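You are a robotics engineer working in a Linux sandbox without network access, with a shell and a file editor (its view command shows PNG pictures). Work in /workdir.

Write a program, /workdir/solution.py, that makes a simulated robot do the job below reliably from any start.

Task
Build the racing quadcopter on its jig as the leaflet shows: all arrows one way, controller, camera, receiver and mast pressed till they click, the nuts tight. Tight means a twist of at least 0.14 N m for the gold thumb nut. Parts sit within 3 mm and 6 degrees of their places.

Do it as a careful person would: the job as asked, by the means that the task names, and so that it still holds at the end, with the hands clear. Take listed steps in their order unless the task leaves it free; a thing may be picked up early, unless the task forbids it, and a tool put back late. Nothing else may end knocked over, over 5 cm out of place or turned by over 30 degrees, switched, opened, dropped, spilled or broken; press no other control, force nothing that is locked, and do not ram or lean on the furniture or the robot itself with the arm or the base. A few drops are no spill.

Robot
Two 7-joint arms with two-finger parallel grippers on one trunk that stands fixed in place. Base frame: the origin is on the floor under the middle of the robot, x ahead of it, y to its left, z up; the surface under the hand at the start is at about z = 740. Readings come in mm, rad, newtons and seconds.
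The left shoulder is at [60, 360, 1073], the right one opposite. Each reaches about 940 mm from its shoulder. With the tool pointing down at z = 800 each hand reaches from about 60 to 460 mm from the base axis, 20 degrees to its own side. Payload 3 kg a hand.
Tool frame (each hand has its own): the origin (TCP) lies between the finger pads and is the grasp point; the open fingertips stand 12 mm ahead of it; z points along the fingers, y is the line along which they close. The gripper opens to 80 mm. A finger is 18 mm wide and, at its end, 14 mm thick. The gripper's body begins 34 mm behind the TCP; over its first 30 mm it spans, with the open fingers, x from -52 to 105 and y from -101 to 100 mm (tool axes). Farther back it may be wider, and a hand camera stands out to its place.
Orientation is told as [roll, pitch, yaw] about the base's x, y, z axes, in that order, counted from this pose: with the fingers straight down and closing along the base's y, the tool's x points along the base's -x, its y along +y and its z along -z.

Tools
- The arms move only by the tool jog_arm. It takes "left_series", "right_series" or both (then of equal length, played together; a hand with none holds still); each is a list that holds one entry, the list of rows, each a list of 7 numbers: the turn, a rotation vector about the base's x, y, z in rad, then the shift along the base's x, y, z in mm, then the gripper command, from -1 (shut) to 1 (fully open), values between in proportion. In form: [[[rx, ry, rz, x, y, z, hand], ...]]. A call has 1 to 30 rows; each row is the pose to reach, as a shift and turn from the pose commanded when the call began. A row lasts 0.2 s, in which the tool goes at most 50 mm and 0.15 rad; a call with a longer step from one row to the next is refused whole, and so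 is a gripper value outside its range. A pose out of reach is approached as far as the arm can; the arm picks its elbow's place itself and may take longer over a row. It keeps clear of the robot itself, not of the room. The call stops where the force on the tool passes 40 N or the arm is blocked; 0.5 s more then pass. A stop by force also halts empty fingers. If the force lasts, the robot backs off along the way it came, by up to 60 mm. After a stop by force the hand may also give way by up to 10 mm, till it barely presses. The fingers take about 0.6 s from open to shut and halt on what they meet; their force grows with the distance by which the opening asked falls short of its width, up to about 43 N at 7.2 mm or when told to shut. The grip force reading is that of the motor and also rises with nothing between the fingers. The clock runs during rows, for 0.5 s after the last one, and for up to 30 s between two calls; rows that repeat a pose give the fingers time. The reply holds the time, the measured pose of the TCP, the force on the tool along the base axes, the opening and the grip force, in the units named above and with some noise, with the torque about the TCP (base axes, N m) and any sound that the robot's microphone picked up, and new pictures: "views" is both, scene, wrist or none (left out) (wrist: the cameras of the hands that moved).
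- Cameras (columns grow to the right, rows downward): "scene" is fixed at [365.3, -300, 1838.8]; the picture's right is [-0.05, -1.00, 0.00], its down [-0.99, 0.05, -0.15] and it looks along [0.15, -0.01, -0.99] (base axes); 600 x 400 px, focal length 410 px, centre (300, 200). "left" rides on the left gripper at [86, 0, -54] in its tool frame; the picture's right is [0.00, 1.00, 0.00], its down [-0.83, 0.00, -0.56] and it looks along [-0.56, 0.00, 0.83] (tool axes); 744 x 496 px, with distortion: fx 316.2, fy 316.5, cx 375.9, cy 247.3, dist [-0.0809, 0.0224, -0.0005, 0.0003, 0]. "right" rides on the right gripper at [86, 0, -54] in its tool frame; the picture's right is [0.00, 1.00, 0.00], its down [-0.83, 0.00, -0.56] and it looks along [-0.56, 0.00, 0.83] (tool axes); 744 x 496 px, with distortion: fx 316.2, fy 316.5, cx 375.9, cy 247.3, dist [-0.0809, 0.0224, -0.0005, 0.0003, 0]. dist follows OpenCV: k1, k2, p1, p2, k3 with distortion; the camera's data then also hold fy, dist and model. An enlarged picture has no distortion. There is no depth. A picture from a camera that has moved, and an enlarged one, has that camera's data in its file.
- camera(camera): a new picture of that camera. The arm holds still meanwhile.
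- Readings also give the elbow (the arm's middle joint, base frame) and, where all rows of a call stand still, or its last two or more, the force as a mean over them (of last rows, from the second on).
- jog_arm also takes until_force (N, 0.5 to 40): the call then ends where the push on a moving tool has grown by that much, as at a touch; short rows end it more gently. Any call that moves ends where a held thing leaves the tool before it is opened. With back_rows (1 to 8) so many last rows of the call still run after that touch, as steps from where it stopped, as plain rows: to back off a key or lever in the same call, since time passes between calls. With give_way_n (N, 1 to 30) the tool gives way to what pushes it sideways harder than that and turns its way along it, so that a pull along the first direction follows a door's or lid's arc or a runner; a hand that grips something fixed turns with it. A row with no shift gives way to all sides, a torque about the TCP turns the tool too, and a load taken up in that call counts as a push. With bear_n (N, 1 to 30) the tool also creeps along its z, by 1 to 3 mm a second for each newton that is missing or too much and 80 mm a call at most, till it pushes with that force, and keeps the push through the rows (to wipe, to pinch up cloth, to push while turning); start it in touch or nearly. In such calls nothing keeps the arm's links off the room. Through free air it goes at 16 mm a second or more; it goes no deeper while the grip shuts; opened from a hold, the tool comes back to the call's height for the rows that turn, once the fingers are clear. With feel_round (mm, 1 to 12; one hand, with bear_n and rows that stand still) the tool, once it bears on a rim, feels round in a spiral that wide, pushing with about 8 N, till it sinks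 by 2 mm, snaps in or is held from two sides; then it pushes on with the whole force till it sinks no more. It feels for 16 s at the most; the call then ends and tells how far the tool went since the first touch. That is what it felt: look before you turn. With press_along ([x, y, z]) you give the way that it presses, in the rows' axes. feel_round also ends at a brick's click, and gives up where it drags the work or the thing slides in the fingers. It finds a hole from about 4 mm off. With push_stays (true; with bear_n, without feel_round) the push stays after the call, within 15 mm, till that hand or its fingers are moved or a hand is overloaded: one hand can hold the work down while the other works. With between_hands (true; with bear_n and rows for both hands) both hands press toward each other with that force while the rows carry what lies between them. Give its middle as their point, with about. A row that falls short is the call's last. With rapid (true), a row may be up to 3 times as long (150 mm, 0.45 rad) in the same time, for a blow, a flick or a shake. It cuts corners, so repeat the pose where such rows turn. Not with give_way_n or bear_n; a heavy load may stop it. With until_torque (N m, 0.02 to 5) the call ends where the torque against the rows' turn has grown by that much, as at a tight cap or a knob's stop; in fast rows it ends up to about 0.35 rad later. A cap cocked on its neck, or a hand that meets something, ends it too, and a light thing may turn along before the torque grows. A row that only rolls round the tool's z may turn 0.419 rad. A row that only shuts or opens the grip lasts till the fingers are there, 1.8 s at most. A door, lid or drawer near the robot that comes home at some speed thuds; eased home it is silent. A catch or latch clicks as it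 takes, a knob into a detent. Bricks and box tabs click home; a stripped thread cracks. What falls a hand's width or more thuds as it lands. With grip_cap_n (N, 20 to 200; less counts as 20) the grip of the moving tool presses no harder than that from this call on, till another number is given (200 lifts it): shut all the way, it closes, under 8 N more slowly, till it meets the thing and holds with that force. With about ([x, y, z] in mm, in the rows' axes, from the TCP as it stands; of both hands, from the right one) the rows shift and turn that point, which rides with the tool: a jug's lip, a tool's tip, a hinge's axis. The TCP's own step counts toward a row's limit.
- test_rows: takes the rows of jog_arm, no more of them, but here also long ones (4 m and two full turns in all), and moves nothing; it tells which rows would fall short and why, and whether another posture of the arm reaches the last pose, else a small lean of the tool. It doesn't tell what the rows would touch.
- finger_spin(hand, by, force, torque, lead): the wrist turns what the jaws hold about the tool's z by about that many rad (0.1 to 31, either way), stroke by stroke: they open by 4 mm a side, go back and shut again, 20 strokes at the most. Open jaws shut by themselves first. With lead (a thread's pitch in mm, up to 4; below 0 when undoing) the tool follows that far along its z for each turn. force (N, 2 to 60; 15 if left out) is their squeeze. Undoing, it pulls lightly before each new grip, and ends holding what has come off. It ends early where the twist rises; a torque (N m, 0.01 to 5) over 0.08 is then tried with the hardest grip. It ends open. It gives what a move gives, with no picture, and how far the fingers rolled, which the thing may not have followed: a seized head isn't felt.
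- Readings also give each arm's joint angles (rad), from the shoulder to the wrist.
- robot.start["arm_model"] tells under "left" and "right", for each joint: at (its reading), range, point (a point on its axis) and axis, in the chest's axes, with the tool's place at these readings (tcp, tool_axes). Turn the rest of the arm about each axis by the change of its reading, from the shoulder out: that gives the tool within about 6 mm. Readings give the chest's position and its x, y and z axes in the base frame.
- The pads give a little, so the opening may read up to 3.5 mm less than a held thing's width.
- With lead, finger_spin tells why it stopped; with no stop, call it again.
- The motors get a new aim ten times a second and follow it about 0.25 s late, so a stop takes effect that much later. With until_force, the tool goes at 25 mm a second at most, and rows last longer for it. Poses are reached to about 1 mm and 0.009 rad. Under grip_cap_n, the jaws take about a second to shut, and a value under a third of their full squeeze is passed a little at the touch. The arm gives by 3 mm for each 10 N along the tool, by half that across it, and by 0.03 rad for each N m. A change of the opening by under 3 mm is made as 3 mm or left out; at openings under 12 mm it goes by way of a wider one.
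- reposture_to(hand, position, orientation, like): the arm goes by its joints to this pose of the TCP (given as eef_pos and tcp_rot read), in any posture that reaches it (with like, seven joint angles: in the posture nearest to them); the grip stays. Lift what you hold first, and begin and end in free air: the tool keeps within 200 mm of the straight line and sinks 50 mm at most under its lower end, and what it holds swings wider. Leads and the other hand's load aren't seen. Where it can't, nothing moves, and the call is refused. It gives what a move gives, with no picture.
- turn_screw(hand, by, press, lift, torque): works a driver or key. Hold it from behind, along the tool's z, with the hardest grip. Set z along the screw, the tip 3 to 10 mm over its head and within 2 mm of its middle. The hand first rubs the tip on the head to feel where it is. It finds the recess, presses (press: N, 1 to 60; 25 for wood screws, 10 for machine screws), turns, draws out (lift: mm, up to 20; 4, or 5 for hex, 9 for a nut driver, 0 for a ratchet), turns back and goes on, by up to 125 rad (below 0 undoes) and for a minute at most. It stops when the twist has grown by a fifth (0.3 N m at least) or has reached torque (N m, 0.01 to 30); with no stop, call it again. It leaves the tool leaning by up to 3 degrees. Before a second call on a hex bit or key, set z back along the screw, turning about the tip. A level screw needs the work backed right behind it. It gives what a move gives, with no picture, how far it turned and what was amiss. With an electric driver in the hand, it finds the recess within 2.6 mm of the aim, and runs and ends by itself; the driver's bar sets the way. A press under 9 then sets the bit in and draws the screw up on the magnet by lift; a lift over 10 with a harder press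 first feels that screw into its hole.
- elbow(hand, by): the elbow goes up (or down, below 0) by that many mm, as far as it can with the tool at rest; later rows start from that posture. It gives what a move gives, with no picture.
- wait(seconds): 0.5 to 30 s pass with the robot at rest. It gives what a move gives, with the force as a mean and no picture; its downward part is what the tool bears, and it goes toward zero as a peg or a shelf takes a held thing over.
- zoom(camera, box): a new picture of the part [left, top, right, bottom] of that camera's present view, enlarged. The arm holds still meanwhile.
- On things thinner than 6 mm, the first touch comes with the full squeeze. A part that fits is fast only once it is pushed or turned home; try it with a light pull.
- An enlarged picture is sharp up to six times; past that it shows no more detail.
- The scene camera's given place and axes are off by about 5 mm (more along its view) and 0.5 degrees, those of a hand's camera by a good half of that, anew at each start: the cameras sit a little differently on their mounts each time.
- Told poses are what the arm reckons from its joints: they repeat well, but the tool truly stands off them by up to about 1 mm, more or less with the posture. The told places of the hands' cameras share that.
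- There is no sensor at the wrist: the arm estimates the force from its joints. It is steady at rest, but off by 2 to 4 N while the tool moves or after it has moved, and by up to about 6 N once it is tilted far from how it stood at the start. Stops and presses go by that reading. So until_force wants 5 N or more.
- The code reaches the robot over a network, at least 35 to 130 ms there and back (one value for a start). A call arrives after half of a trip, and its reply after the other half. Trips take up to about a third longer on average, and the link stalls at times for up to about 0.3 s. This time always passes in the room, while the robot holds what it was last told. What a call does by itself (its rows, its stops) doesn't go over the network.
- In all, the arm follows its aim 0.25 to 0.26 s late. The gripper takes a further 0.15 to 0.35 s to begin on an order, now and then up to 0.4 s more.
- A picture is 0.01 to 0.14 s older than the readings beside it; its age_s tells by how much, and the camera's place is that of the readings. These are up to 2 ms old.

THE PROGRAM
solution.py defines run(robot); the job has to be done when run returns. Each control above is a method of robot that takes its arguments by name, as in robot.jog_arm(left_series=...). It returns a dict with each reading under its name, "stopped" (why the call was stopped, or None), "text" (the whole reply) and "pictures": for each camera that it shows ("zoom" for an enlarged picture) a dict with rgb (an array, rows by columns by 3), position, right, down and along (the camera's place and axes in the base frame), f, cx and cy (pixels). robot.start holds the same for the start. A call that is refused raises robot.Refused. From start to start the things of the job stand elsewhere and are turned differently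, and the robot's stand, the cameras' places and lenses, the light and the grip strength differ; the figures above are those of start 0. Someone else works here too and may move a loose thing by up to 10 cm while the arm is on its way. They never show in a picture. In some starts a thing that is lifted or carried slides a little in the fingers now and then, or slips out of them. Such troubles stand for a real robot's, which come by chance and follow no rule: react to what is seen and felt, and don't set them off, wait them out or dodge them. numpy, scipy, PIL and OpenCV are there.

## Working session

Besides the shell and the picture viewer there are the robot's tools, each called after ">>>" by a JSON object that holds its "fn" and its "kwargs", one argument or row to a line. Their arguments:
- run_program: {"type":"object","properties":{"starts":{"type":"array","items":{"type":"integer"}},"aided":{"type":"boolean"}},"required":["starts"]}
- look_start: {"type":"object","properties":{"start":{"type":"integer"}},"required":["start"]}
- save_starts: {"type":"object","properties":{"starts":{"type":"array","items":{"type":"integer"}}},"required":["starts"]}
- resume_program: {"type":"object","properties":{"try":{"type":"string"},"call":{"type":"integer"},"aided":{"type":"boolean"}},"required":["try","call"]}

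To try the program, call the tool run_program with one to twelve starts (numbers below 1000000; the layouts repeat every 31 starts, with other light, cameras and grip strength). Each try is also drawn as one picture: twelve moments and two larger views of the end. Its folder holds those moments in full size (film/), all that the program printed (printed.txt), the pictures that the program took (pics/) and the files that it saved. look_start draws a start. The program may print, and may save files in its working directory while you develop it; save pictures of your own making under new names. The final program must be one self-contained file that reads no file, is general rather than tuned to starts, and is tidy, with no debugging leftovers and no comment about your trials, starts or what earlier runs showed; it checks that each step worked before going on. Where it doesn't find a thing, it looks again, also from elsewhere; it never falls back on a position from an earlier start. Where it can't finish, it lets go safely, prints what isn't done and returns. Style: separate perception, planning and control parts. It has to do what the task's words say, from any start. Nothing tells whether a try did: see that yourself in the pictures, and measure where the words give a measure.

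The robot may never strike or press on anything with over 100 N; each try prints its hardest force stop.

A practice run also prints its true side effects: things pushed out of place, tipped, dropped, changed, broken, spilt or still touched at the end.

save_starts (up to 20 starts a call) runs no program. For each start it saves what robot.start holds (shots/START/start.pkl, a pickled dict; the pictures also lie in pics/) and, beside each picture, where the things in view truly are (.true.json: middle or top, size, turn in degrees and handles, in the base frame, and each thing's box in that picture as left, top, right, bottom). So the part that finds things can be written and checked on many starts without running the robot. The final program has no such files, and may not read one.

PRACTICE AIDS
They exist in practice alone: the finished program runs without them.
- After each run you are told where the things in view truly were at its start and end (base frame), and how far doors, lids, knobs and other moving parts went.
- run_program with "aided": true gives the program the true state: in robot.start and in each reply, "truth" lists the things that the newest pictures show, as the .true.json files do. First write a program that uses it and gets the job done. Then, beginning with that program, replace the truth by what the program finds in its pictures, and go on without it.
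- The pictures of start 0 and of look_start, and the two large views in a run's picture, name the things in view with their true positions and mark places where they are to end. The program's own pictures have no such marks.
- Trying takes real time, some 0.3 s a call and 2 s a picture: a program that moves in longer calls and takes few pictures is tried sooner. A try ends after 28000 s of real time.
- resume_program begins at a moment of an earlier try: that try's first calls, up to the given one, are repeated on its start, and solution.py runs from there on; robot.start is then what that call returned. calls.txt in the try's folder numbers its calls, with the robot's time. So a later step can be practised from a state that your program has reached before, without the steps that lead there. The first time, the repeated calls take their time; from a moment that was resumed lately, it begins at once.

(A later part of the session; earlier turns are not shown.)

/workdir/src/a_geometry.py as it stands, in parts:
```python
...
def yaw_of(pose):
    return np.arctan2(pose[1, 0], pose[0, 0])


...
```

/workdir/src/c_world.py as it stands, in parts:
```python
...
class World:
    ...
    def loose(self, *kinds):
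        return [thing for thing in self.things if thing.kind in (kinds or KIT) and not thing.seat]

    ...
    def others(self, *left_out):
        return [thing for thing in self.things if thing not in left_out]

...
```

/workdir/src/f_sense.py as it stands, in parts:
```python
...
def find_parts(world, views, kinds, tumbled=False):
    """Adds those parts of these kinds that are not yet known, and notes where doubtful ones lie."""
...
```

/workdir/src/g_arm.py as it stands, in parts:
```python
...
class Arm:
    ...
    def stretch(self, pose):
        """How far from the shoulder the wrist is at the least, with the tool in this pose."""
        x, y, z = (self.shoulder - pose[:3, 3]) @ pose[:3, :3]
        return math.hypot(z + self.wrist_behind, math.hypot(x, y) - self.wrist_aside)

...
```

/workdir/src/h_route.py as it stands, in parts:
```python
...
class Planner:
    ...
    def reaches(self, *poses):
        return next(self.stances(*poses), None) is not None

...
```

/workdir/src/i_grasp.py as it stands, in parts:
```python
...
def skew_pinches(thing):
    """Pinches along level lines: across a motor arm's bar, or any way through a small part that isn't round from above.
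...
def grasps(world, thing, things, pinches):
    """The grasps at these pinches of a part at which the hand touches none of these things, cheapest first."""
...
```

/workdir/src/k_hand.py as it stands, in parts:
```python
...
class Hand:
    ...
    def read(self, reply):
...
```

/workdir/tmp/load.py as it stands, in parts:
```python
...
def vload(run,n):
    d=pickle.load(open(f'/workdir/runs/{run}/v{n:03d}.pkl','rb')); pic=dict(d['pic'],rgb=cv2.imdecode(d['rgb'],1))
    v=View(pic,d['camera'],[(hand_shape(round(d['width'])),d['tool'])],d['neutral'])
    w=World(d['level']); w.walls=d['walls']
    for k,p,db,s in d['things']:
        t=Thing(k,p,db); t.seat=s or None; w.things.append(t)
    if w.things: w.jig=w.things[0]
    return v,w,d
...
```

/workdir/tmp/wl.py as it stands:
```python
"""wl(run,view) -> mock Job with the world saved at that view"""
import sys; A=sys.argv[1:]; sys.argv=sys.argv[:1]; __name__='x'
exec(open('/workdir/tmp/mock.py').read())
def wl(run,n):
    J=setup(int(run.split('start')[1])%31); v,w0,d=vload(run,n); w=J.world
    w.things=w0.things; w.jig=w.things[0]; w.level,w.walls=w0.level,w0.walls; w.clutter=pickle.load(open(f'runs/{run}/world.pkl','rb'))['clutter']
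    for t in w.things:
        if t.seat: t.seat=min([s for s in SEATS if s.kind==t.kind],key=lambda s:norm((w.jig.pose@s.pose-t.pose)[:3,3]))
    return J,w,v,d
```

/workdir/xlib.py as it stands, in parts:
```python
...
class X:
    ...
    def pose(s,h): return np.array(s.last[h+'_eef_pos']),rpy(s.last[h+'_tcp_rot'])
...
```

>>> {"fn": "run_program", "kwargs": {
  "starts": [222,223,224,225,226,227,228,229,230,231,232,233],
  "aided": true
}}

```text
start 222: the program ran to its end; ended at 729 s after 554 calls; force stops 0; side effects: none; picture: runs/037_start222/film.png
truly, at the start (base frame, mm): bottom plate middle [759.0, 110.0, 781.0], turned -87.0 degrees; orange motor arm middle [818.0, -416.0, 757.0], turned -11.0 degrees; orange motor arm middle [361.0, -232.0, 757.0], turned -104.0 degrees; white motor arm middle [598.0, -356.0, 757.0], turned -104.0 degrees; white motor arm middle [691.0, -322.0, 757.0], turned -115.0 degrees; grey deck plate middle [586.0, 39.0, 765.0], turned -59.0 degrees; blue power board middle [579.0, -479.0, 744.0], turned -176.0 degrees; purple standoff middle [566.0, 288.0, 755.0], turned 31.0 degrees; purple standoff middle [769.0, 225.0, 755.0], turned 170.0 degrees; purple standoff middle [383.0, -72.0, 755.0], turned -3.0 degrees; top plate middle [511.0, -153.0, 750.0], turned 34.0 degrees; red flight controller middle [693.0, -446.0, 745.0], turned -56.0 degrees; yellow nose camera middle [459.0, -336.0, 749.0], turned -79.0 degrees; green tail receiver middle [428.0, -469.0, 748.0], turned 23.0 degrees; white compass mast middle [893.0, 301.0, 762.0], turned -37.0 degrees; gold thumb nut middle [793.0, -119.0, 746.0], turned -71.0 degrees
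truly, at the end (base frame, mm): bottom plate middle [650.0, -122.0, 784.0], turned -90.0 degrees; orange motor arm middle [705.0, -191.0, 778.0], turned -44.0 degrees; orange motor arm middle [596.0, -192.0, 778.0], turned -135.0 degrees; white motor arm middle [596.0, -47.0, 778.0], turned 135.0 degrees; white motor arm middle [704.0, -48.0, 778.0], turned 45.0 degrees; grey deck plate middle [650.0, -121.0, 777.0], turned -90.0 degrees; blue power board middle [579.0, -479.0, 744.0], turned -176.0 degrees; purple standoff middle [566.0, 288.0, 755.0], turned 31.0 degrees; purple standoff middle [769.0, 225.0, 755.0], turned 170.0 degrees; purple standoff middle [383.0, -72.0, 755.0], turned -3.0 degrees; top plate middle [405.0, 206.0, 746.0], turned 34.0 degrees; red flight controller middle [693.0, -446.0, 745.0], turned -56.0 degrees; yellow nose camera middle [459.0, -336.0, 749.0], turned -79.0 degrees; green tail receiver middle [428.0, -469.0, 748.0], turned 23.0 degrees; white compass mast middle [893.0, 301.0, 762.0], turned -37.0 degrees; gold thumb nut middle [482.0, -120.0, 746.0], turned -76.0 degrees
201 inject orange arm [ 545. -144.  837.]
201 dropped orange arm [ 545. -144.  837.]
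306 inject orange arm [ 676. -206.  840.]
306 dropped orange arm [ 676. -206.  840.]
456 inject white arm [720. -35. 856.]
456 dropped white arm [720. -35. 856.]
528 inject white arm [636. -65. 837.]
528 dropped white arm [636. -65. 837.]
656 inject deck plate [ 652. -108.  846.]
656 dropped deck plate [ 652. -108.  846.]

start 223: the program ran to its end; ended at 737 s after 570 calls; force stops 0; side effects: none; picture: runs/037_start223/film.png
truly, at the start (base frame, mm): bottom plate middle [735.0, 103.0, 781.0], turned -94.0 degrees; orange motor arm middle [646.0, -367.0, 757.0], turned -81.0 degrees; orange motor arm middle [436.0, -324.0, 757.0], turned -63.0 degrees; white motor arm middle [516.0, -333.0, 757.0], turned -89.0 degrees; white motor arm middle [707.0, -339.0, 757.0], turned -91.0 degrees; grey deck plate middle [518.0, -128.0, 756.0], turned -134.0 degrees; blue power board middle [903.0, -404.0, 744.0], turned 159.0 degrees; purple standoff middle [678.0, -94.0, 761.0], turned 27.0 degrees; purple standoff middle [804.0, 180.0, 755.0], turned -161.0 degrees; purple standoff middle [872.0, 182.0, 755.0], turned -15.0 degrees; purple standoff middle [405.0, 81.0, 755.0], turned 112.0 degrees; top plate middle [609.0, 115.0, 761.0], turned 50.0 degrees; red flight controller middle [548.0, -484.0, 745.0], turned -12.0 degrees; yellow nose camera middle [758.0, -326.0, 749.0], turned -162.0 degrees; green tail receiver middle [675.0, -505.0, 748.0], turned 20.0 degrees; white compass mast middle [823.0, 271.0, 762.0], turned -22.0 degrees
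truly, at the end (base frame, mm): bottom plate middle [650.0, -123.0, 784.0], turned -90.0 degrees; orange motor arm middle [655.0, -164.0, 760.0], turned -95.0 degrees; orange motor arm middle [705.0, -192.0, 778.0], turned -45.0 degrees; white motor arm middle [516.0, -333.0, 757.0], turned -89.0 degrees; white motor arm middle [707.0, -339.0, 757.0], turned -91.0 degrees; grey deck plate middle [425.0, -125.0, 751.0], turned -134.0 degrees; blue power board middle [825.0, -423.0, 744.0], turned 164.0 degrees; purple standoff middle [475.0, -195.0, 755.0], turned 26.0 degrees; purple standoff middle [804.0, 180.0, 755.0], turned -161.0 degrees; purple standoff middle [872.0, 182.0, 755.0], turned -15.0 degrees; top plate middle [609.0, 115.0, 761.0], turned 50.0 degrees; red flight controller middle [548.0, -484.0, 745.0], turned -12.0 degrees; yellow nose camera middle [758.0, -326.0, 749.0], turned -162.0 degrees; green tail receiver middle [605.0, -432.0, 748.0], turned 43.0 degrees; white compass mast middle [823.0, 271.0, 762.0], turned -22.0 degrees; gold thumb nut middle [574.0, -304.0, 746.0], turned 59.0 degrees
333 inject orange arm [ 665. -169.  831.]
333 dropped orange arm [ 665. -169.  831.]
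350 not there orange arm [ 652. -163.  760.]
366 not there orange arm [ 657. -164.  755.]
384 not there orange arm [ 656. -164.  755.]
400 not there orange arm [ 661. -135.  758.]
441 no entry orange arm 9.8
454 no entry orange arm 9.8
468 no entry orange arm 9.6
472 slid too far orange arm
509 no entry orange arm 9.5
523 no entry orange arm 9.4
527 slid too far orange arm
563 no entry orange arm 9.5
577 no entry orange arm 9.3
590 no entry orange arm 9.4
595 slid too far orange arm
632 no entry orange arm 9.3
646 no entry orange arm 9.4
659 no entry orange arm 9.6
663 slid too far orange arm
700 no entry orange arm 9.2
714 no entry orange arm 9.2
Stopped: the orange arm cannot be reached. Not fitted: orange arm, white arm, white arm, deck plate, power board, controller, receiver, camera, standoff, standoff, standoff, standoff, top plate, nut, nut, nut, nut, mast.

start 224: the program ran to its end; ended at 717 s after 558 calls; force stops 0; side effects: none; picture: runs/037_start224/film.png
truly, at the start (base frame, mm): bottom plate middle [733.0, 102.0, 781.0], turned -104.0 degrees; orange motor arm middle [645.0, -350.0, 757.0], turned -90.0 degrees; orange motor arm middle [541.0, -450.0, 757.0], turned 139.0 degrees; white motor arm middle [447.0, -228.0, 757.0], turned 93.0 degrees; white motor arm middle [695.0, -317.0, 757.0], turned 87.0 degrees; grey deck plate middle [454.0, 218.0, 751.0], turned -64.0 degrees; blue power board middle [901.0, -459.0, 744.0], turned 127.0 degrees; purple standoff middle [451.0, 73.0, 755.0], turned -19.0 degrees; purple standoff middle [504.0, -8.0, 755.0], turned 147.0 degrees; purple standoff middle [606.0, -63.0, 761.0], turned 104.0 degrees; purple standoff middle [512.0, -101.0, 755.0], turned 46.0 degrees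; top plate middle [617.0, 82.0, 761.0], turned 105.0 degrees; red flight controller middle [781.0, -305.0, 745.0], turned -119.0 degrees; yellow nose camera middle [712.0, -474.0, 749.0], turned -162.0 degrees; green tail receiver middle [386.0, -277.0, 748.0], turned -92.0 degrees; white compass mast middle [863.0, 200.0, 762.0], turned -96.0 degrees
truly, at the end (base frame, mm): bottom plate middle [650.0, -123.0, 784.0], turned -90.0 degrees; orange motor arm middle [704.0, -192.0, 778.0], turned -46.0 degrees; orange motor arm middle [598.0, -194.0, 778.0], turned -132.0 degrees; white motor arm middle [596.0, -48.0, 778.0], turned 134.0 degrees; white motor arm middle [704.0, -48.0, 778.0], turned 45.0 degrees; grey deck plate middle [650.0, -122.0, 777.0], turned -90.0 degrees; blue power board middle [808.0, -424.0, 744.0], turned 131.0 degrees; purple standoff middle [451.0, 73.0, 755.0], turned -19.0 degrees; purple standoff middle [504.0, -8.0, 755.0], turned 147.0 degrees; purple standoff middle [464.0, -60.0, 755.0], turned 105.0 degrees; purple standoff middle [524.0, -173.0, 746.0], turned 122.0 degrees; top plate middle [617.0, 82.0, 761.0], turned 105.0 degrees; red flight controller middle [781.0, -305.0, 745.0], turned -119.0 degrees; yellow nose camera middle [712.0, -474.0, 749.0], turned -162.0 degrees; green tail receiver middle [386.0, -277.0, 748.0], turned -92.0 degrees; white compass mast middle [863.0, 200.0, 762.0], turned -96.0 degrees
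248 inject orange arm [ 599. -135.  841.]
248 dropped orange arm [ 599. -135.  841.]
336 inject orange arm [533. -67. 837.]
336 dropped orange arm [533. -67. 837.]
462 inject white arm [ 667. -193.  841.]
462 dropped white arm [ 667. -193.  841.]
557 inject white arm [ 577. -125.  848.]
557 dropped white arm [ 577. -125.  848.]
645 inject deck plate [601. -88. 838.]
645 dropped deck plate [601. -88. 838.]

start 225: the program ran to its end; ended at 856 s after 631 calls; force stops 0; side effects: none; picture: runs/037_start225/film.png
truly, at the start (base frame, mm): bottom plate middle [578.0, 182.0, 775.0], turned -2.0 degrees; orange motor arm middle [655.0, -339.0, 757.0], turned -28.0 degrees; orange motor arm middle [445.0, -112.0, 757.0], turned 161.0 degrees; white motor arm middle [416.0, -283.0, 757.0], turned -92.0 degrees; white motor arm middle [525.0, -371.0, 757.0], turned -106.0 degrees; grey deck plate middle [432.0, 241.0, 751.0], turned -92.0 degrees; blue power board middle [876.0, -460.0, 744.0], turned 36.0 degrees; purple standoff middle [920.0, 204.0, 755.0], turned 137.0 degrees; purple standoff middle [789.0, -143.0, 755.0], turned -98.0 degrees; purple standoff middle [595.0, 297.0, 755.0], turned -136.0 degrees; purple standoff middle [645.0, 5.0, 761.0], turned 18.0 degrees; top plate middle [535.0, 25.0, 755.0], turned -134.0 degrees; red flight controller middle [781.0, -207.0, 745.0], turned 12.0 degrees; yellow nose camera middle [572.0, -479.0, 749.0], turned 76.0 degrees; green tail receiver middle [631.0, -440.0, 748.0], turned 106.0 degrees; white compass mast middle [851.0, 181.0, 762.0], turned 172.0 degrees
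truly, at the end (base frame, mm): bottom plate middle [650.0, -122.0, 784.0], turned -90.0 degrees; orange motor arm middle [705.0, -192.0, 778.0], turned -45.0 degrees; orange motor arm middle [596.0, -192.0, 778.0], turned -135.0 degrees; white motor arm middle [596.0, -48.0, 778.0], turned 135.0 degrees; white motor arm middle [704.0, -48.0, 778.0], turned 45.0 degrees; grey deck plate middle [650.0, -122.0, 777.0], turned -90.0 degrees; blue power board middle [405.0, -9.0, 744.0], turned 6.0 degrees; purple standoff middle [459.0, 72.0, 755.0], turned 107.0 degrees; purple standoff middle [789.0, -143.0, 755.0], turned -98.0 degrees; purple standoff middle [595.0, 297.0, 755.0], turned -136.0 degrees; purple standoff middle [470.0, -193.0, 755.0], turned 20.0 degrees; top plate middle [535.0, 25.0, 755.0], turned -134.0 degrees; red flight controller middle [781.0, -207.0, 745.0], turned 12.0 degrees; yellow nose camera middle [572.0, -479.0, 749.0], turned 76.0 degrees; green tail receiver middle [631.0, -440.0, 748.0], turned 106.0 degrees; white compass mast middle [851.0, 181.0, 762.0], turned 172.0 degrees
252 inject orange arm [ 594. -122.  840.]
252 dropped orange arm [ 594. -122.  840.]
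313 inject orange arm [ 655. -155.  837.]
313 dropped orange arm [ 655. -155.  837.]
454 inject white arm [692. -92. 837.]
454 dropped white arm [692. -92. 837.]
600 inject white arm [609. -61. 840.]
600 dropped white arm [609. -61. 840.]
733 inject deck plate [610. -42. 854.]
733 dropped deck plate [610. -42. 854.]

start 226: the program ran to its end; ended at 917 s after 640 calls; force stops 0; side effects: none; picture: runs/037_start226/film.png
truly, at the start (base frame, mm): bottom plate middle [759.0, -4.0, 781.0], turned -93.0 degrees; orange motor arm middle [642.0, -433.0, 757.0], turned 87.0 degrees; orange motor arm middle [425.0, -447.0, 757.0], turned 158.0 degrees; white motor arm middle [560.0, -459.0, 757.0], turned -87.0 degrees; white motor arm middle [696.0, -453.0, 757.0], turned -91.0 degrees; grey deck plate middle [525.0, 45.0, 766.0], turned 172.0 degrees; blue power board middle [754.0, -388.0, 744.0], turned 91.0 degrees; purple standoff middle [468.0, -17.0, 755.0], turned 90.0 degrees; purple standoff middle [600.0, 177.0, 755.0], turned 148.0 degrees; purple standoff middle [772.0, -121.0, 746.0], turned -89.0 degrees; purple standoff middle [393.0, -107.0, 755.0], turned -35.0 degrees; top plate middle [667.0, -22.0, 761.0], turned 86.0 degrees; red flight controller middle [720.0, -573.0, 745.0], turned -68.0 degrees; yellow nose camera middle [937.0, -480.0, 749.0], turned -55.0 degrees; green tail receiver middle [526.0, -570.0, 748.0], turned -39.0 degrees; white compass mast middle [430.0, 173.0, 762.0], turned -121.0 degrees
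truly, at the end (base frame, mm): bottom plate middle [650.0, -222.0, 784.0], turned -90.0 degrees; orange motor arm middle [596.0, -291.0, 778.0], turned -135.0 degrees; orange motor arm middle [705.0, -291.0, 778.0], turned -44.0 degrees; white motor arm middle [704.0, -148.0, 778.0], turned 45.0 degrees; white motor arm middle [596.0, -147.0, 778.0], turned 135.0 degrees; grey deck plate middle [651.0, -222.0, 777.0], turned -90.0 degrees; blue power board middle [754.0, -388.0, 744.0], turned 91.0 degrees; purple standoff middle [468.0, -17.0, 755.0], turned 90.0 degrees; purple standoff middle [600.0, 177.0, 755.0], turned 148.0 degrees; purple standoff middle [480.0, -375.0, 746.0], turned -149.0 degrees; purple standoff middle [393.0, -107.0, 755.0], turned -35.0 degrees; top plate middle [666.0, -22.0, 761.0], turned 86.0 degrees; red flight controller middle [720.0, -573.0, 745.0], turned -68.0 degrees; yellow nose camera middle [842.0, -484.0, 749.0], turned -49.0 degrees; green tail receiver middle [526.0, -570.0, 748.0], turned -39.0 degrees; white compass mast middle [430.0, 173.0, 762.0], turned -121.0 degrees
329 inject orange arm [ 686. -168.  833.]
329 dropped orange arm [ 686. -168.  833.]
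346 not there orange arm [ 650. -142.  775.]
380 not there orange arm [ 656. -141.  766.]
411 not there orange arm [ 656. -172.  763.]
549 inject orange arm [ 716. -144.  831.]
549 dropped orange arm [ 716. -144.  831.]
644 inject white arm [ 635. -233.  847.]
644 dropped white arm [ 635. -233.  847.]
796 inject white arm [ 752. -219.  816.]
796 dropped white arm [ 752. -219.  816.]
867 inject deck plate [ 608. -142.  849.]
867 dropped deck plate [ 608. -142.  849.]

start 227: the program ran to its end; ended at 904 s after 655 calls; force stops 0; side effects: none; picture: runs/037_start227/film.png
truly, at the start (base frame, mm): bottom plate middle [457.0, 97.0, 779.0], turned -99.0 degrees; orange motor arm middle [708.0, -297.0, 757.0], turned -9.0 degrees; orange motor arm middle [529.0, -359.0, 757.0], turned -88.0 degrees; white motor arm middle [608.0, -340.0, 757.0], turned -90.0 degrees; white motor arm middle [421.0, -323.0, 757.0], turned -120.0 degrees; grey deck plate middle [430.0, -91.0, 751.0], turned 122.0 degrees; blue power board middle [785.0, -199.0, 744.0], turned 59.0 degrees; purple standoff middle [657.0, -41.0, 761.0], turned -111.0 degrees; purple standoff middle [726.0, 248.0, 749.0], turned 2.0 degrees; purple standoff middle [636.0, 243.0, 761.0], turned 8.0 degrees; purple standoff middle [616.0, -79.0, 761.0], turned 146.0 degrees; top plate middle [853.0, 219.0, 752.0], turned -111.0 degrees; red flight controller middle [772.0, -399.0, 745.0], turned 3.0 degrees; yellow nose camera middle [417.0, -217.0, 749.0], turned -120.0 degrees; green tail receiver middle [468.0, -434.0, 748.0], turned -172.0 degrees; white compass mast middle [428.0, 250.0, 762.0], turned 43.0 degrees
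truly, at the end (base frame, mm): bottom plate middle [650.0, -122.0, 784.0], turned -90.0 degrees; orange motor arm middle [596.0, -192.0, 778.0], turned -135.0 degrees; orange motor arm middle [704.0, -192.0, 778.0], turned -45.0 degrees; white motor arm middle [704.0, -48.0, 778.0], turned 45.0 degrees; white motor arm middle [596.0, -48.0, 778.0], turned 135.0 degrees; grey deck plate middle [647.0, -123.0, 792.0], turned -90.0 degrees; blue power board middle [785.0, -199.0, 744.0], turned 59.0 degrees; purple standoff middle [364.0, 29.0, 755.0], turned -113.0 degrees; purple standoff middle [726.0, 248.0, 749.0], turned 2.0 degrees; purple standoff middle [675.0, -360.0, 755.0], turned 146.0 degrees; top plate middle [853.0, 219.0, 752.0], turned -111.0 degrees; red flight controller middle [772.0, -399.0, 745.0], turned 3.0 degrees; yellow nose camera middle [417.0, -217.0, 749.0], turned -120.0 degrees; green tail receiver middle [468.0, -434.0, 748.0], turned -172.0 degrees; white compass mast middle [428.0, 250.0, 762.0], turned 43.0 degrees; gold thumb nut middle [791.0, -463.0, 746.0], turned 23.0 degrees
168 inject orange arm [ 655. -182.  864.]
168 dropped orange arm [ 655. -182.  864.]
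270 not there orange arm [392. 113. 757.]
339 inject orange arm [ 667. -137.  837.]
339 dropped orange arm [ 667. -137.  837.]
475 inject white arm [ 564. -179.  836.]
475 dropped white arm [ 564. -179.  836.]
506 dropped white arm [ 569. -328.  817.]
634 inject white arm [ 681. -109.  837.]
634 dropped white arm [ 681. -109.  837.]
698 inject deck plate [ 664. -169.  853.]
698 dropped deck plate [ 664. -169.  853.]
726 dropped deck plate [ 630. -151.  851.]
787 dropped deck plate [ 651. -120.  847.]
Stopped: the deck plate cannot be reached. Not fitted: deck plate, power board, controller, receiver, camera, standoff, standoff, standoff, standoff, top plate, nut, nut, nut, nut, mast.

start 228: the program ran to its end; ended at 802 s after 643 calls; force stops 0; side effects: none; picture: runs/037_start228/film.png
truly, at the start (base frame, mm): bottom plate middle [736.0, 104.0, 776.0], turned 149.0 degrees; orange motor arm middle [641.0, -455.0, 757.0], turned -90.0 degrees; orange motor arm middle [505.0, -461.0, 757.0], turned 86.0 degrees; white motor arm middle [566.0, -477.0, 757.0], turned -96.0 degrees; white motor arm middle [702.0, -482.0, 757.0], turned -100.0 degrees; grey deck plate middle [457.0, -164.0, 751.0], turned 49.0 degrees; blue power board middle [934.0, -501.0, 744.0], turned -161.0 degrees; purple standoff middle [588.0, -176.0, 761.0], turned 81.0 degrees; purple standoff middle [380.0, 172.0, 755.0], turned 61.0 degrees; purple standoff middle [431.0, 59.0, 755.0], turned -149.0 degrees; purple standoff middle [802.0, 191.0, 755.0], turned 105.0 degrees; top plate middle [508.0, 53.0, 756.0], turned 91.0 degrees; red flight controller middle [870.0, -581.0, 745.0], turned 120.0 degrees; yellow nose camera middle [482.0, -298.0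, 749.0], turned 130.0 degrees; green tail receiver middle [366.0, -302.0, 748.0], turned 30.0 degrees; white compass mast middle [865.0, 66.0, 762.0], turned 1.0 degrees
truly, at the end (base frame, mm): bottom plate middle [650.0, -222.0, 784.0], turned -90.0 degrees; orange motor arm middle [596.0, -291.0, 778.0], turned -136.0 degrees; orange motor arm middle [704.0, -292.0, 778.0], turned -45.0 degrees; white motor arm middle [704.0, -148.0, 778.0], turned 45.0 degrees; white motor arm middle [597.0, -147.0, 778.0], turned 134.0 degrees; grey deck plate middle [650.0, -222.0, 777.0], turned -90.0 degrees; blue power board middle [833.0, -488.0, 744.0], turned -153.0 degrees; purple standoff middle [444.0, -55.0, 755.0], turned 81.0 degrees; purple standoff middle [380.0, 172.0, 755.0], turned 61.0 degrees; purple standoff middle [431.0, 59.0, 755.0], turned -149.0 degrees; purple standoff middle [802.0, 191.0, 755.0], turned 105.0 degrees; top plate middle [508.0, 53.0, 756.0], turned 91.0 degrees; red flight controller middle [374.0, -79.0, 745.0], turned 90.0 degrees; yellow nose camera middle [482.0, -298.0, 749.0], turned 130.0 degrees; green tail receiver middle [366.0, -302.0, 748.0], turned 30.0 degrees; white compass mast middle [865.0, 66.0, 762.0], turned 1.0 degrees
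253 inject orange arm [ 642. -212.  841.]
253 dropped orange arm [ 642. -212.  841.]
383 inject orange arm [ 641. -281.  838.]
383 dropped orange arm [ 641. -281.  838.]
434 not there orange arm [ 465. -470.  757.]
528 inject white arm [ 654. -269.  837.]
528 dropped white arm [ 654. -269.  837.]
615 inject white arm [ 641. -183.  864.]
615 dropped white arm [ 641. -183.  864.]
732 inject deck plate [ 630. -200.  855.]
732 dropped deck plate [ 630. -200.  855.]

start 229: the program ran to its end; ended at 519 s after 412 calls; force stops 0; side effects: none; picture: runs/037_start229/film.png
truly, at the start (base frame, mm): bottom plate middle [745.0, 18.0, 781.0], turned -90.0 degrees; orange motor arm middle [908.0, -539.0, 757.0], turned 114.0 degrees; orange motor arm middle [386.0, -333.0, 757.0], turned 46.0 degrees; white motor arm middle [499.0, -266.0, 757.0], turned 73.0 degrees; white motor arm middle [777.0, -293.0, 757.0], turned -92.0 degrees; grey deck plate middle [430.0, -16.0, 751.0], turned -58.0 degrees; blue power board middle [750.0, -513.0, 744.0], turned -62.0 degrees; purple standoff middle [416.0, 103.0, 755.0], turned -139.0 degrees; purple standoff middle [480.0, 113.0, 755.0], turned -175.0 degrees; purple standoff middle [836.0, 97.0, 755.0], turned -128.0 degrees; purple standoff middle [685.0, 195.0, 755.0], turned 134.0 degrees; top plate middle [616.0, -82.0, 757.0], turned -45.0 degrees; red flight controller middle [678.0, -411.0, 745.0], turned -154.0 degrees; yellow nose camera middle [613.0, -416.0, 749.0], turned 92.0 degrees; green tail receiver middle [421.0, -432.0, 748.0], turned -24.0 degrees; white compass mast middle [759.0, 177.0, 762.0], turned -137.0 degrees
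truly, at the end (base frame, mm): bottom plate middle [361.0, 219.0, 766.0], turned 166.0 degrees; orange motor arm middle [706.0, -291.0, 777.0], turned -45.0 degrees; orange motor arm middle [403.0, 206.0, 763.0], turned -62.0 degrees; white motor arm middle [499.0, -266.0, 757.0], turned 73.0 degrees; white motor arm middle [777.0, -293.0, 757.0], turned -92.0 degrees; grey deck plate middle [430.0, -16.0, 751.0], turned -58.0 degrees; blue power board middle [732.0, -516.0, 744.0], turned -58.0 degrees; purple standoff middle [416.0, 103.0, 755.0], turned -139.0 degrees; purple standoff middle [480.0, 113.0, 755.0], turned -175.0 degrees; purple standoff middle [836.0, 97.0, 755.0], turned -128.0 degrees; purple standoff middle [685.0, 195.0, 755.0], turned 134.0 degrees; top plate middle [405.0, -175.0, 746.0], turned -45.0 degrees; red flight controller middle [678.0, -411.0, 745.0], turned -154.0 degrees; yellow nose camera middle [613.0, -416.0, 749.0], turned 92.0 degrees; green tail receiver middle [421.0, -432.0, 748.0], turned -24.0 degrees; white compass mast middle [759.0, 177.0, 762.0], turned -137.0 degrees
133 inject orange arm [ 688. -179.  807.]
133 dropped orange arm [ 688. -179.  807.]
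145 not there orange arm [ 654. -207.  771.]
161 not there orange arm [ 657. -194.  757.]
222 not there orange arm [ 908. -540.  756.]
299 bumped orange arm [ 0.11  0.06 18.85]
310 bumped orange arm [ 0.36  0.81 20.79]
321 bumped orange arm [ 0.    0.81 19.04]
331 bumped orange arm [-0.17  0.28 17.35]
342 bumped orange arm [ 0.46  1.03 11.71]
352 bumped orange arm [ 0.06  0.57 13.15]
361 not there orange arm [404. 208. 751.]
388 bumped orange arm [0.34 0.65 9.87]
400 not there orange arm [414. 222. 751.]
422 bumped orange arm [-0.56 -0.11  4.01]
438 missed orange arm 19.2
448 bumped orange arm [0.29 0.9  4.3 ]
458 bumped orange arm [0.39 0.14 3.95]
472 missed orange arm 19.2
483 bumped orange arm [ 1.38 -0.24  4.03]
Stopped: the orange arm does not go onto its place. Not fitted: orange arm, white arm, white arm, deck plate, power board, controller, receiver, camera, standoff, standoff, standoff, standoff, top plate, nut, nut, nut, nut, mast.

start 230: the program ran to its end; ended at 933 s after 705 calls; force stops 1, the hardest at 40 N; side effects: none; picture: runs/037_start230/film.png
truly, at the start (base frame, mm): bottom plate middle [740.0, 91.0, 781.0], turned -90.0 degrees; orange motor arm middle [512.0, -391.0, 757.0], turned 138.0 degrees; orange motor arm middle [507.0, -154.0, 757.0], turned 107.0 degrees; white motor arm middle [772.0, -130.0, 757.0], turned -84.0 degrees; white motor arm middle [645.0, -408.0, 757.0], turned 83.0 degrees; grey deck plate middle [607.0, 254.0, 760.0], turned -9.0 degrees; blue power board middle [772.0, -383.0, 744.0], turned -87.0 degrees; purple standoff middle [433.0, 31.0, 755.0], turned -71.0 degrees; purple standoff middle [418.0, -51.0, 755.0], turned -30.0 degrees; purple standoff middle [370.0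, 237.0, 755.0], turned 97.0 degrees; purple standoff middle [869.0, 150.0, 755.0], turned 13.0 degrees; top plate middle [645.0, 91.0, 761.0], turned -90.0 degrees; red flight controller middle [915.0, -362.0, 745.0], turned 124.0 degrees; yellow nose camera middle [749.0, -480.0, 749.0], turned 177.0 degrees; green tail receiver middle [365.0, -430.0, 748.0], turned 147.0 degrees; white compass mast middle [812.0, 269.0, 762.0], turned -40.0 degrees
truly, at the end (base frame, mm): bottom plate middle [650.0, -122.0, 784.0], turned -90.0 degrees; orange motor arm middle [704.0, -192.0, 778.0], turned -45.0 degrees; orange motor arm middle [597.0, -192.0, 778.0], turned -134.0 degrees; white motor arm middle [703.0, -47.0, 778.0], turned 47.0 degrees; white motor arm middle [596.0, -47.0, 778.0], turned 135.0 degrees; grey deck plate middle [651.0, -122.0, 777.0], turned -90.0 degrees; blue power board middle [772.0, -383.0, 744.0], turned -87.0 degrees; purple standoff middle [433.0, 31.0, 755.0], turned -71.0 degrees; purple standoff middle [418.0, -51.0, 755.0], turned -30.0 degrees; purple standoff middle [869.0, 150.0, 755.0], turned 13.0 degrees; top plate middle [645.0, 91.0, 761.0], turned -90.0 degrees; red flight controller middle [469.0, -271.0, 745.0], turned 136.0 degrees; yellow nose camera middle [749.0, -480.0, 749.0], turned 177.0 degrees; green tail receiver middle [365.0, -430.0, 748.0], turned 147.0 degrees; white compass mast middle [812.0, 269.0, 762.0], turned -40.0 degrees; gold thumb nut middle [550.0, -277.0, 746.0], turned 70.0 degrees
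244 inject orange arm [641. -53. 836.]
244 dropped orange arm [641. -53. 836.]
341 inject orange arm [ 691. -129.  837.]
341 dropped orange arm [ 691. -129.  837.]
530 inject white arm [ 622. -135.  839.]
530 dropped white arm [ 622. -135.  839.]
640 not there white arm [ 655. -385.  756.]
676 inject white arm [715. -90. 840.]
676 dropped white arm [715. -90. 840.]
854 inject deck plate [696. -87. 837.]
854 dropped deck plate [696. -87. 837.]

start 231: the program ran to its end; ended at 542 s after 446 calls; force stops 0; side effects: none; picture: runs/037_start231/film.png
truly, at the start (base frame, mm): bottom plate middle [724.0, 126.0, 781.0], turned 163.0 degrees; orange motor arm middle [808.0, -460.0, 757.0], turned -27.0 degrees; orange motor arm middle [352.0, -346.0, 757.0], turned 45.0 degrees; white motor arm middle [616.0, -373.0, 757.0], turned -103.0 degrees; white motor arm middle [894.0, -368.0, 757.0], turned -3.0 degrees; grey deck plate middle [580.0, 126.0, 766.0], turned -93.0 degrees; blue power board middle [718.0, -313.0, 744.0], turned 98.0 degrees; purple standoff middle [395.0, 78.0, 755.0], turned -97.0 degrees; purple standoff middle [473.0, 112.0, 755.0], turned -155.0 degrees; purple standoff middle [754.0, 280.0, 755.0], turned 10.0 degrees; purple standoff middle [411.0, 281.0, 755.0], turned -35.0 degrees; top plate middle [518.0, -63.0, 751.0], turned 152.0 degrees; red flight controller middle [469.0, -190.0, 745.0], turned 174.0 degrees; yellow nose camera middle [522.0, -296.0, 749.0], turned -73.0 degrees; green tail receiver middle [684.0, -483.0, 748.0], turned 160.0 degrees; white compass mast middle [863.0, 169.0, 762.0], turned 107.0 degrees
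truly, at the end (base frame, mm): bottom plate middle [650.0, -122.0, 784.0], turned -90.0 degrees; orange motor arm middle [704.0, -192.0, 778.0], turned -45.0 degrees; orange motor arm middle [597.0, -192.0, 778.0], turned -135.0 degrees; white motor arm middle [705.0, -47.0, 778.0], turned 45.0 degrees; white motor arm middle [926.0, -371.0, 757.0], turned -4.0 degrees; grey deck plate middle [580.0, 126.0, 766.0], turned -93.0 degrees; blue power board middle [760.0, -365.0, 744.0], turned 102.0 degrees; purple standoff middle [395.0, 78.0, 755.0], turned -97.0 degrees; purple standoff middle [473.0, 112.0, 755.0], turned -155.0 degrees; purple standoff middle [754.0, 280.0, 755.0], turned 10.0 degrees; purple standoff middle [411.0, 281.0, 755.0], turned -35.0 degrees; top plate middle [425.0, -61.0, 746.0], turned 151.0 degrees; red flight controller middle [469.0, -190.0, 745.0], turned 174.0 degrees; yellow nose camera middle [522.0, -296.0, 749.0], turned -73.0 degrees; green tail receiver middle [684.0, -483.0, 748.0], turned 160.0 degrees; white compass mast middle [863.0, 169.0, 762.0], turned 107.0 degrees
222 inject orange arm [ 714. -170.  840.]
222 dropped orange arm [ 714. -170.  840.]
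326 inject orange arm [631. -54. 837.]
326 dropped orange arm [631. -54. 837.]
423 inject white arm [ 565. -112.  837.]
423 dropped white arm [ 565. -112.  837.]
469 missed white arm 0.0
483 missed white arm 0.0
525 not there white arm [ 898. -369.  757.]
Stopped: the white arm cannot be reached. Not fitted: white arm, deck plate, power board, controller, receiver, camera, standoff, standoff, standoff, standoff, top plate, nut, nut, nut, nut, mast.

start 232: the program ran to its end; ended at 870 s after 662 calls; force stops 0; side effects: none; picture: runs/037_start232/film.png
truly, at the start (base frame, mm): bottom plate middle [745.0, 118.0, 781.0], turned -90.0 degrees; orange motor arm middle [458.0, -200.0, 757.0], turned 134.0 degrees; orange motor arm middle [505.0, -342.0, 757.0], turned -59.0 degrees; white motor arm middle [585.0, -350.0, 757.0], turned -90.0 degrees; white motor arm middle [692.0, -350.0, 757.0], turned -92.0 degrees; grey deck plate middle [510.0, 66.0, 761.0], turned 103.0 degrees; blue power board middle [756.0, -450.0, 744.0], turned 101.0 degrees; purple standoff middle [738.0, 243.0, 755.0], turned -144.0 degrees; purple standoff middle [582.0, 27.0, 755.0], turned -102.0 degrees; purple standoff middle [512.0, -94.0, 755.0], turned 89.0 degrees; purple standoff middle [790.0, -25.0, 755.0], turned 138.0 degrees; top plate middle [860.0, 186.0, 746.0], turned 73.0 degrees; red flight controller middle [644.0, -479.0, 745.0], turned -103.0 degrees; yellow nose camera middle [406.0, -458.0, 749.0], turned 70.0 degrees; green tail receiver middle [722.0, -508.0, 748.0], turned 3.0 degrees; white compass mast middle [746.0, 289.0, 762.0], turned -91.0 degrees
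truly, at the end (base frame, mm): bottom plate middle [650.0, -122.0, 784.0], turned -90.0 degrees; orange motor arm middle [596.0, -192.0, 778.0], turned -135.0 degrees; orange motor arm middle [704.0, -191.0, 778.0], turned -45.0 degrees; white motor arm middle [597.0, -47.0, 778.0], turned 134.0 degrees; white motor arm middle [704.0, -47.0, 778.0], turned 45.0 degrees; grey deck plate middle [651.0, -122.0, 777.0], turned -90.0 degrees; blue power board middle [756.0, -450.0, 744.0], turned 101.0 degrees; purple standoff middle [738.0, 243.0, 755.0], turned -144.0 degrees; purple standoff middle [582.0, 27.0, 755.0], turned -102.0 degrees; purple standoff middle [512.0, -94.0, 755.0], turned 89.0 degrees; purple standoff middle [790.0, -25.0, 755.0], turned 138.0 degrees; top plate middle [860.0, 186.0, 746.0], turned 73.0 degrees; red flight controller middle [440.0, -80.0, 745.0], turned -134.0 degrees; yellow nose camera middle [406.0, -458.0, 749.0], turned 70.0 degrees; green tail receiver middle [646.0, -436.0, 748.0], turned 23.0 degrees; white compass mast middle [746.0, 289.0, 762.0], turned -91.0 degrees
263 dropped orange arm [ 443. -193.  784.]
293 inject orange arm [ 573. -162.  839.]
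293 dropped orange arm [ 573. -162.  839.]
378 inject orange arm [ 619. -182.  838.]
378 dropped orange arm [ 619. -182.  838.]
523 inject white arm [ 676. -116.  806.]
523 dropped white arm [ 676. -116.  806.]
626 inject white arm [ 620. -149.  846.]
626 dropped white arm [ 620. -149.  846.]
793 inject deck plate [ 642. -173.  837.]
793 dropped deck plate [ 642. -173.  837.]

start 233: the program ran to its end; ended at 1222 s after 862 calls; force stops 1, the hardest at 40 N; side effects: none; picture: runs/037_start233/film.png
truly, at the start (base frame, mm): bottom plate middle [742.0, 104.0, 781.0], turned -89.0 degrees; orange motor arm middle [450.0, -76.0, 757.0], turned 96.0 degrees; orange motor arm middle [591.0, -356.0, 757.0], turned 69.0 degrees; white motor arm middle [361.0, -312.0, 757.0], turned 119.0 degrees; white motor arm middle [758.0, -330.0, 757.0], turned -97.0 degrees; grey deck plate middle [459.0, -195.0, 751.0], turned 175.0 degrees; blue power board middle [845.0, -392.0, 744.0], turned -5.0 degrees; purple standoff middle [463.0, 161.0, 755.0], turned -88.0 degrees; purple standoff middle [664.0, 2.0, 761.0], turned -54.0 degrees; purple standoff middle [528.0, -39.0, 746.0], turned 89.0 degrees; purple standoff middle [725.0, -2.0, 761.0], turned 155.0 degrees; top plate middle [571.0, 103.0, 761.0], turned 90.0 degrees; red flight controller middle [695.0, -427.0, 745.0], turned -84.0 degrees; yellow nose camera middle [775.0, -500.0, 749.0], turned 142.0 degrees; green tail receiver middle [492.0, -476.0, 748.0], turned -18.0 degrees; white compass mast middle [771.0, 267.0, 762.0], turned -179.0 degrees
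truly, at the end (base frame, mm): bottom plate middle [650.0, -122.0, 784.0], turned -90.0 degrees; orange motor arm middle [705.0, -192.0, 778.0], turned -45.0 degrees; orange motor arm middle [596.0, -192.0, 778.0], turned -135.0 degrees; white motor arm middle [704.0, -48.0, 778.0], turned 45.0 degrees; white motor arm middle [597.0, -47.0, 778.0], turned 135.0 degrees; grey deck plate middle [651.0, -130.0, 791.0], turned -179.0 degrees; blue power board middle [845.0, -392.0, 744.0], turned -5.0 degrees; purple standoff middle [463.0, 161.0, 755.0], turned -88.0 degrees; purple standoff middle [459.0, 51.0, 755.0], turned -54.0 degrees; purple standoff middle [528.0, -39.0, 746.0], turned 89.0 degrees; purple standoff middle [684.0, -310.0, 755.0], turned 154.0 degrees; top plate middle [571.0, 103.0, 761.0], turned 90.0 degrees; red flight controller middle [695.0, -427.0, 745.0], turned -84.0 degrees; yellow nose camera middle [775.0, -500.0, 749.0], turned 142.0 degrees; green tail receiver middle [492.0, -476.0, 748.0], turned -18.0 degrees; white compass mast middle [771.0, 267.0, 762.0], turned -179.0 degrees
225 dropped bottom plate [425.  58. 812.]
301 inject orange arm [688. -98. 839.]
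301 dropped orange arm [688. -98. 839.]
330 bumped orange arm [1.01 0.33 5.19]
454 inject orange arm [ 573. -148.  836.]
454 dropped orange arm [ 573. -148.  836.]
587 inject white arm [704. -41. 847.]
587 dropped white arm [704. -41. 847.]
634 no entry white arm 16.6
646 no entry white arm 16.6
659 no entry white arm 16.2
672 no entry white arm 16.2
732 no entry white arm 14.9
745 no entry white arm 14.6
758 no entry white arm 14.7
770 no entry white arm 14.6
802 not there white arm [577. 408. 756.]
870 not there white arm [ 589. -430.  756.]
896 inject white arm [ 719. -108.  848.]
896 dropped white arm [ 719. -108.  848.]
981 inject deck plate [ 637. -174.  846.]
981 dropped deck plate [ 637. -174.  846.]
1090 not there deck plate [ 656. -137.  787.]
1126 not there deck plate [ 662. -139.  780.]
1181 not there deck plate [ 651. -140.  786.]
Stopped: the deck plate cannot be reached. Not fitted: deck plate, power board, controller, receiver, camera, standoff, standoff, standoff, standoff, top plate, nut, nut, nut, nut, mast.
```

```bash
cd /workdir && export OMP_NUM_THREADS=1; tail -32 runs/037_start231/log.txt | cut -c1-200; cat tmp/d21.py tmp/mv3.py tmp/fd2.py
```

```text
   view 68
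 485.7 stock gone [] missing []
   view 69
 490.1   close white arm 0.88 0.88 0.2
 490.1 inspect white arm 0.88 [-0.62 -0.22 -0.05 -0.01  0.01 -0.03]
 491.3 take white arm right direct [46.  0.  2.] 0.36 [ 513.8  -410.65  753.02] 0 18 385
 496.3 gripped 14.3 15.4
   view 70
 498.2   held white arm 0.87 [ 0.11 -0.06 -0.18  0.17 -0.06  0.04] 0.87 [ 0.11 -0.07 -0.2   0.39 -0.06  0.01]
   view 71
 508.0   held white arm 0.83 [ 0.   -0.02 -0.08  0.1  -0.02 -0.01] 0.83 [ 0.02 -0.03 -0.09  0.17 -0.02 -0.02]
 508.0   build 0.8 [ 0.02  0.71  0.58  0.02  0.06 -0.08]
 516.1   down [ 0.15  0.25 -0.29  0.    0.06 -0.23] [-1.7 -0.2  4.9]
   view 72
 519.6   build 0.7 [ 0.3   0.99  0.31  0.03  0.02 -0.08]
 519.6   seated? white arm 0.85 [-0.17  0.09 -0.08  0.23  0.14 -0.22]
 519.6 SEATED white arm
   view 73
 525.2   close white arm 0.44 0.25 5.0
 525.2 inspect white arm 0.38 [ 0.98 -0.65  3.29 -4.44 -2.28 -0.82]
 525.2 not there white arm [ 898. -369.  757.]
 525.2 find again white arm [ 898. -369.  757.]
   view 74
   view 75
   view 76
 537.4 stock gone [] missing ['white arm']
 537.4 found white arm [ 926. -372.  757.] 0.75 0
 537.4 tidy white arm [ 926. -372.  757.]
 537.4 blocked white arm [ 926. -372.  757.] ['white arm']
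 537.4   stroke blockers None
 537.4 blocked white arm [ 926. -372.  757.] ['white arm']
 537.4   stroke blockers None
exec(open('/workdir/tmp/wl.py').read())
run,n,kind=A[0],int(A[1]),A[2]
J,w,v,d=wl(run,n)
if len(A)>3:
    class L2:
        def __call__(s,*a): print(*a)
    vs=[vload(run,int(k))[0] for k in A[3:]]; l0=log; log=L2(); find_parts(w,vs,[kind],True); log=l0
t=min(w.loose(kind),key=lambda t:norm(t.middle-w.jig.middle)); print(t.middle,t.pose[2,:3],t.doubt,[(x['centre'],x['yaw'],x['tilt']) for x in d['truth'] if NAMES.get(x['name'])==kind])
for doubt in (t.doubt,0.4):
  t.put(t.pose,doubt); print('doubt',doubt)
  for ps in (PINCHES[kind],skew_pinches(t)):
    for p in ps:
        gs=grasps(w,t,w.others(t),[p]); ok=[(s,g) for g in gs for s in('right','left') if J.tactics.planners[s].arm.stretch(g.pose)<WRIST_REACH and J.tactics.can_take(s,g)]
        rel=[(s,g,J.tactics.first_release(t,g)) for s,g in ok]; rel=[r for r in rel if r[2]]
        sd=sum(any(J.tactics.set_downs(s,load_of(t,g.pose,g.pinch),g.pose,J.tactics.last_seat(t))) for s,g,r in rel[:3])
        print(np.round(p.point),p.skew,round(p.width,1),'poses',len(list(pinch_poses(t.pose,p))),'alone',len(grasps(w,t,[],[p])),'free',len(gs),'take',len(ok),'rel',[r[2].turns for r in rel][:5],'sd',sd)
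exec(open('/workdir/tmp/load.py').read())
ims=[]
for a in sys.argv[1:]:
    r,n=a.split(':'); r=r.replace('/','_start'); vshow(r,[int(n)],cols=1,over=False); im=cv2.imread('/workdir/tmp/o.png'); cv2.putText(im,a,(10,400),0,0.7,(0,0,255),2); ims.append(im)
while len(ims)%3: ims.append(ims[0]*0)
cv2.imwrite('/workdir/tmp/o.png',np.vstack([np.hstack(ims[i:i+3]) for i in range(0,len(ims),3)]))
exec(open('/workdir/tmp/wl.py').read())
run=A[0]; kind=A[1]; ns=[int(a) for a in A[2:]]
J,w,v,d=wl(run,ns[0]); vs=[vload(run,n)[0] for n in ns]; sh=SHAPES[kind]
vs=hidden_by(vs,[t for t in w.things if t.kind=='leaflet'])
ims=[]
for g in sum([first_guesses(w,[p],vs,True)[:5] for p in patterns(kind)],[]):
    e=pin_down(g.pattern,g.pose,g.view,vs,w.random,(0,.12,.3))
    print(round(g.score,2),patterns(kind).index(g.pattern),vs.index(g.view),apply(g.pose,sh.middle),round(yaw_of(g.pose)/DEG),'->',round(e.score,2),apply(e.pose,sh.middle),round(yaw_of(e.pose)/DEG),round(tilt_of(e.pose)/DEG),g.pattern.scores(e.pose[None],vs),floating(w,kind,e.pose[None]),[t.kind for t in w.things if overlap(kind,e.pose,t.kind,t.pose)],[t.kind for t in w.things if overlap(kind,g.pose,t.kind,t.pose)])
```

```bash
cd /workdir && export OMP_NUM_THREADS=1; cat tmp/wl.py; cat > tmp/d23.py <<'EOF'
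exec(open('/workdir/tmp/wl.py').read())
J,w,v,d=wl('037_start231',74)
vs=[vload('037_start231',k)[0] for k in (74,75,76)]; find_parts(w,vs,['white arm'],True)
t=w.loose('white arm')[0]; print(t.middle,t.pose[:3,3],yaw_of(t.pose)/DEG,w.walls, J.tactics.planners['right'].arm.shoulder)
for ps in (PINCHES[t.kind],skew_pinches(t)):
    for p in ps:
        gs=grasps(w,t,w.others(t),[p]); pl=J.tactics.planners['right']
        print(np.round(p.point),p.skew,len(gs),sorted([(round(pl.arm.stretch(g.pose)),round(np.arcsin(g.pose[2,0])/DEG),pl.reaches(g.pose)) for g in gs])[:3])
EOF
python3 tmp/d23.py; python3 tmp/mv3.py 037/231:73 037/231:74 037/231:75
```

```text
"""wl(run,view) -> mock Job with the world saved at that view"""
import sys; A=sys.argv[1:]; sys.argv=sys.argv[:1]; __name__='x'
exec(open('/workdir/tmp/mock.py').read())
def wl(run,n):
    J=setup(int(run.split('start')[1])%31); v,w0,d=vload(run,n); w=J.world
    w.things=w0.things; w.jig=w.things[0]; w.level,w.walls=w0.level,w0.walls; w.clutter=pickle.load(open(f'runs/{run}/world.pkl','rb'))['clutter']
    for t in w.things:
        if t.seat: t.seat=min([s for s in SEATS if s.kind==t.kind],key=lambda s:norm((w.jig.pose@s.pose-t.pose)[:3,3]))
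    return J,w,v,d
[ 926.27 -371.69  757.04] [ 881.11 -368.85  740.05] -3.6082921005675583 [(array([ 0., -1.,  0.]), np.float64(553.2290638190831)), (array([ 1., -0.,  0.]), np.float64(1053.1434249794406))] [  59.9 -360.  1073.1]
[46.  0.  2.] False 0 []
[30.  0.  2.] False 0 []
[62.  0.  2.] False 0 []
[96  0 17] False 1 [(779, 55, False)]
[47  0  5] False 0 []
[72.  0.  3.] False 0 []
[-16.   0.   4.] True 0 []
[-8.  0.  4.] True 0 []
[0. 0. 4.] True 0 []
[ 8. -0.  4.] True 0 []
[16. -0.  4.] True 0 []
[24.  0.  4.] True 0 []
[32.  0.  4.] True 0 []
[40.  0.  4.] True 0 []
[48.  0.  4.] True 0 []
[56.  0.  4.] True 0 []
[64.  0.  4.] True 0 []
[72.  0.  4.] True 0 []
[80.  1.  4.] True 0 []
[88.  0.  4.] True 0 []
[96.  0.  4.] True 0 []
[104.   0.   4.] True 0 []
```

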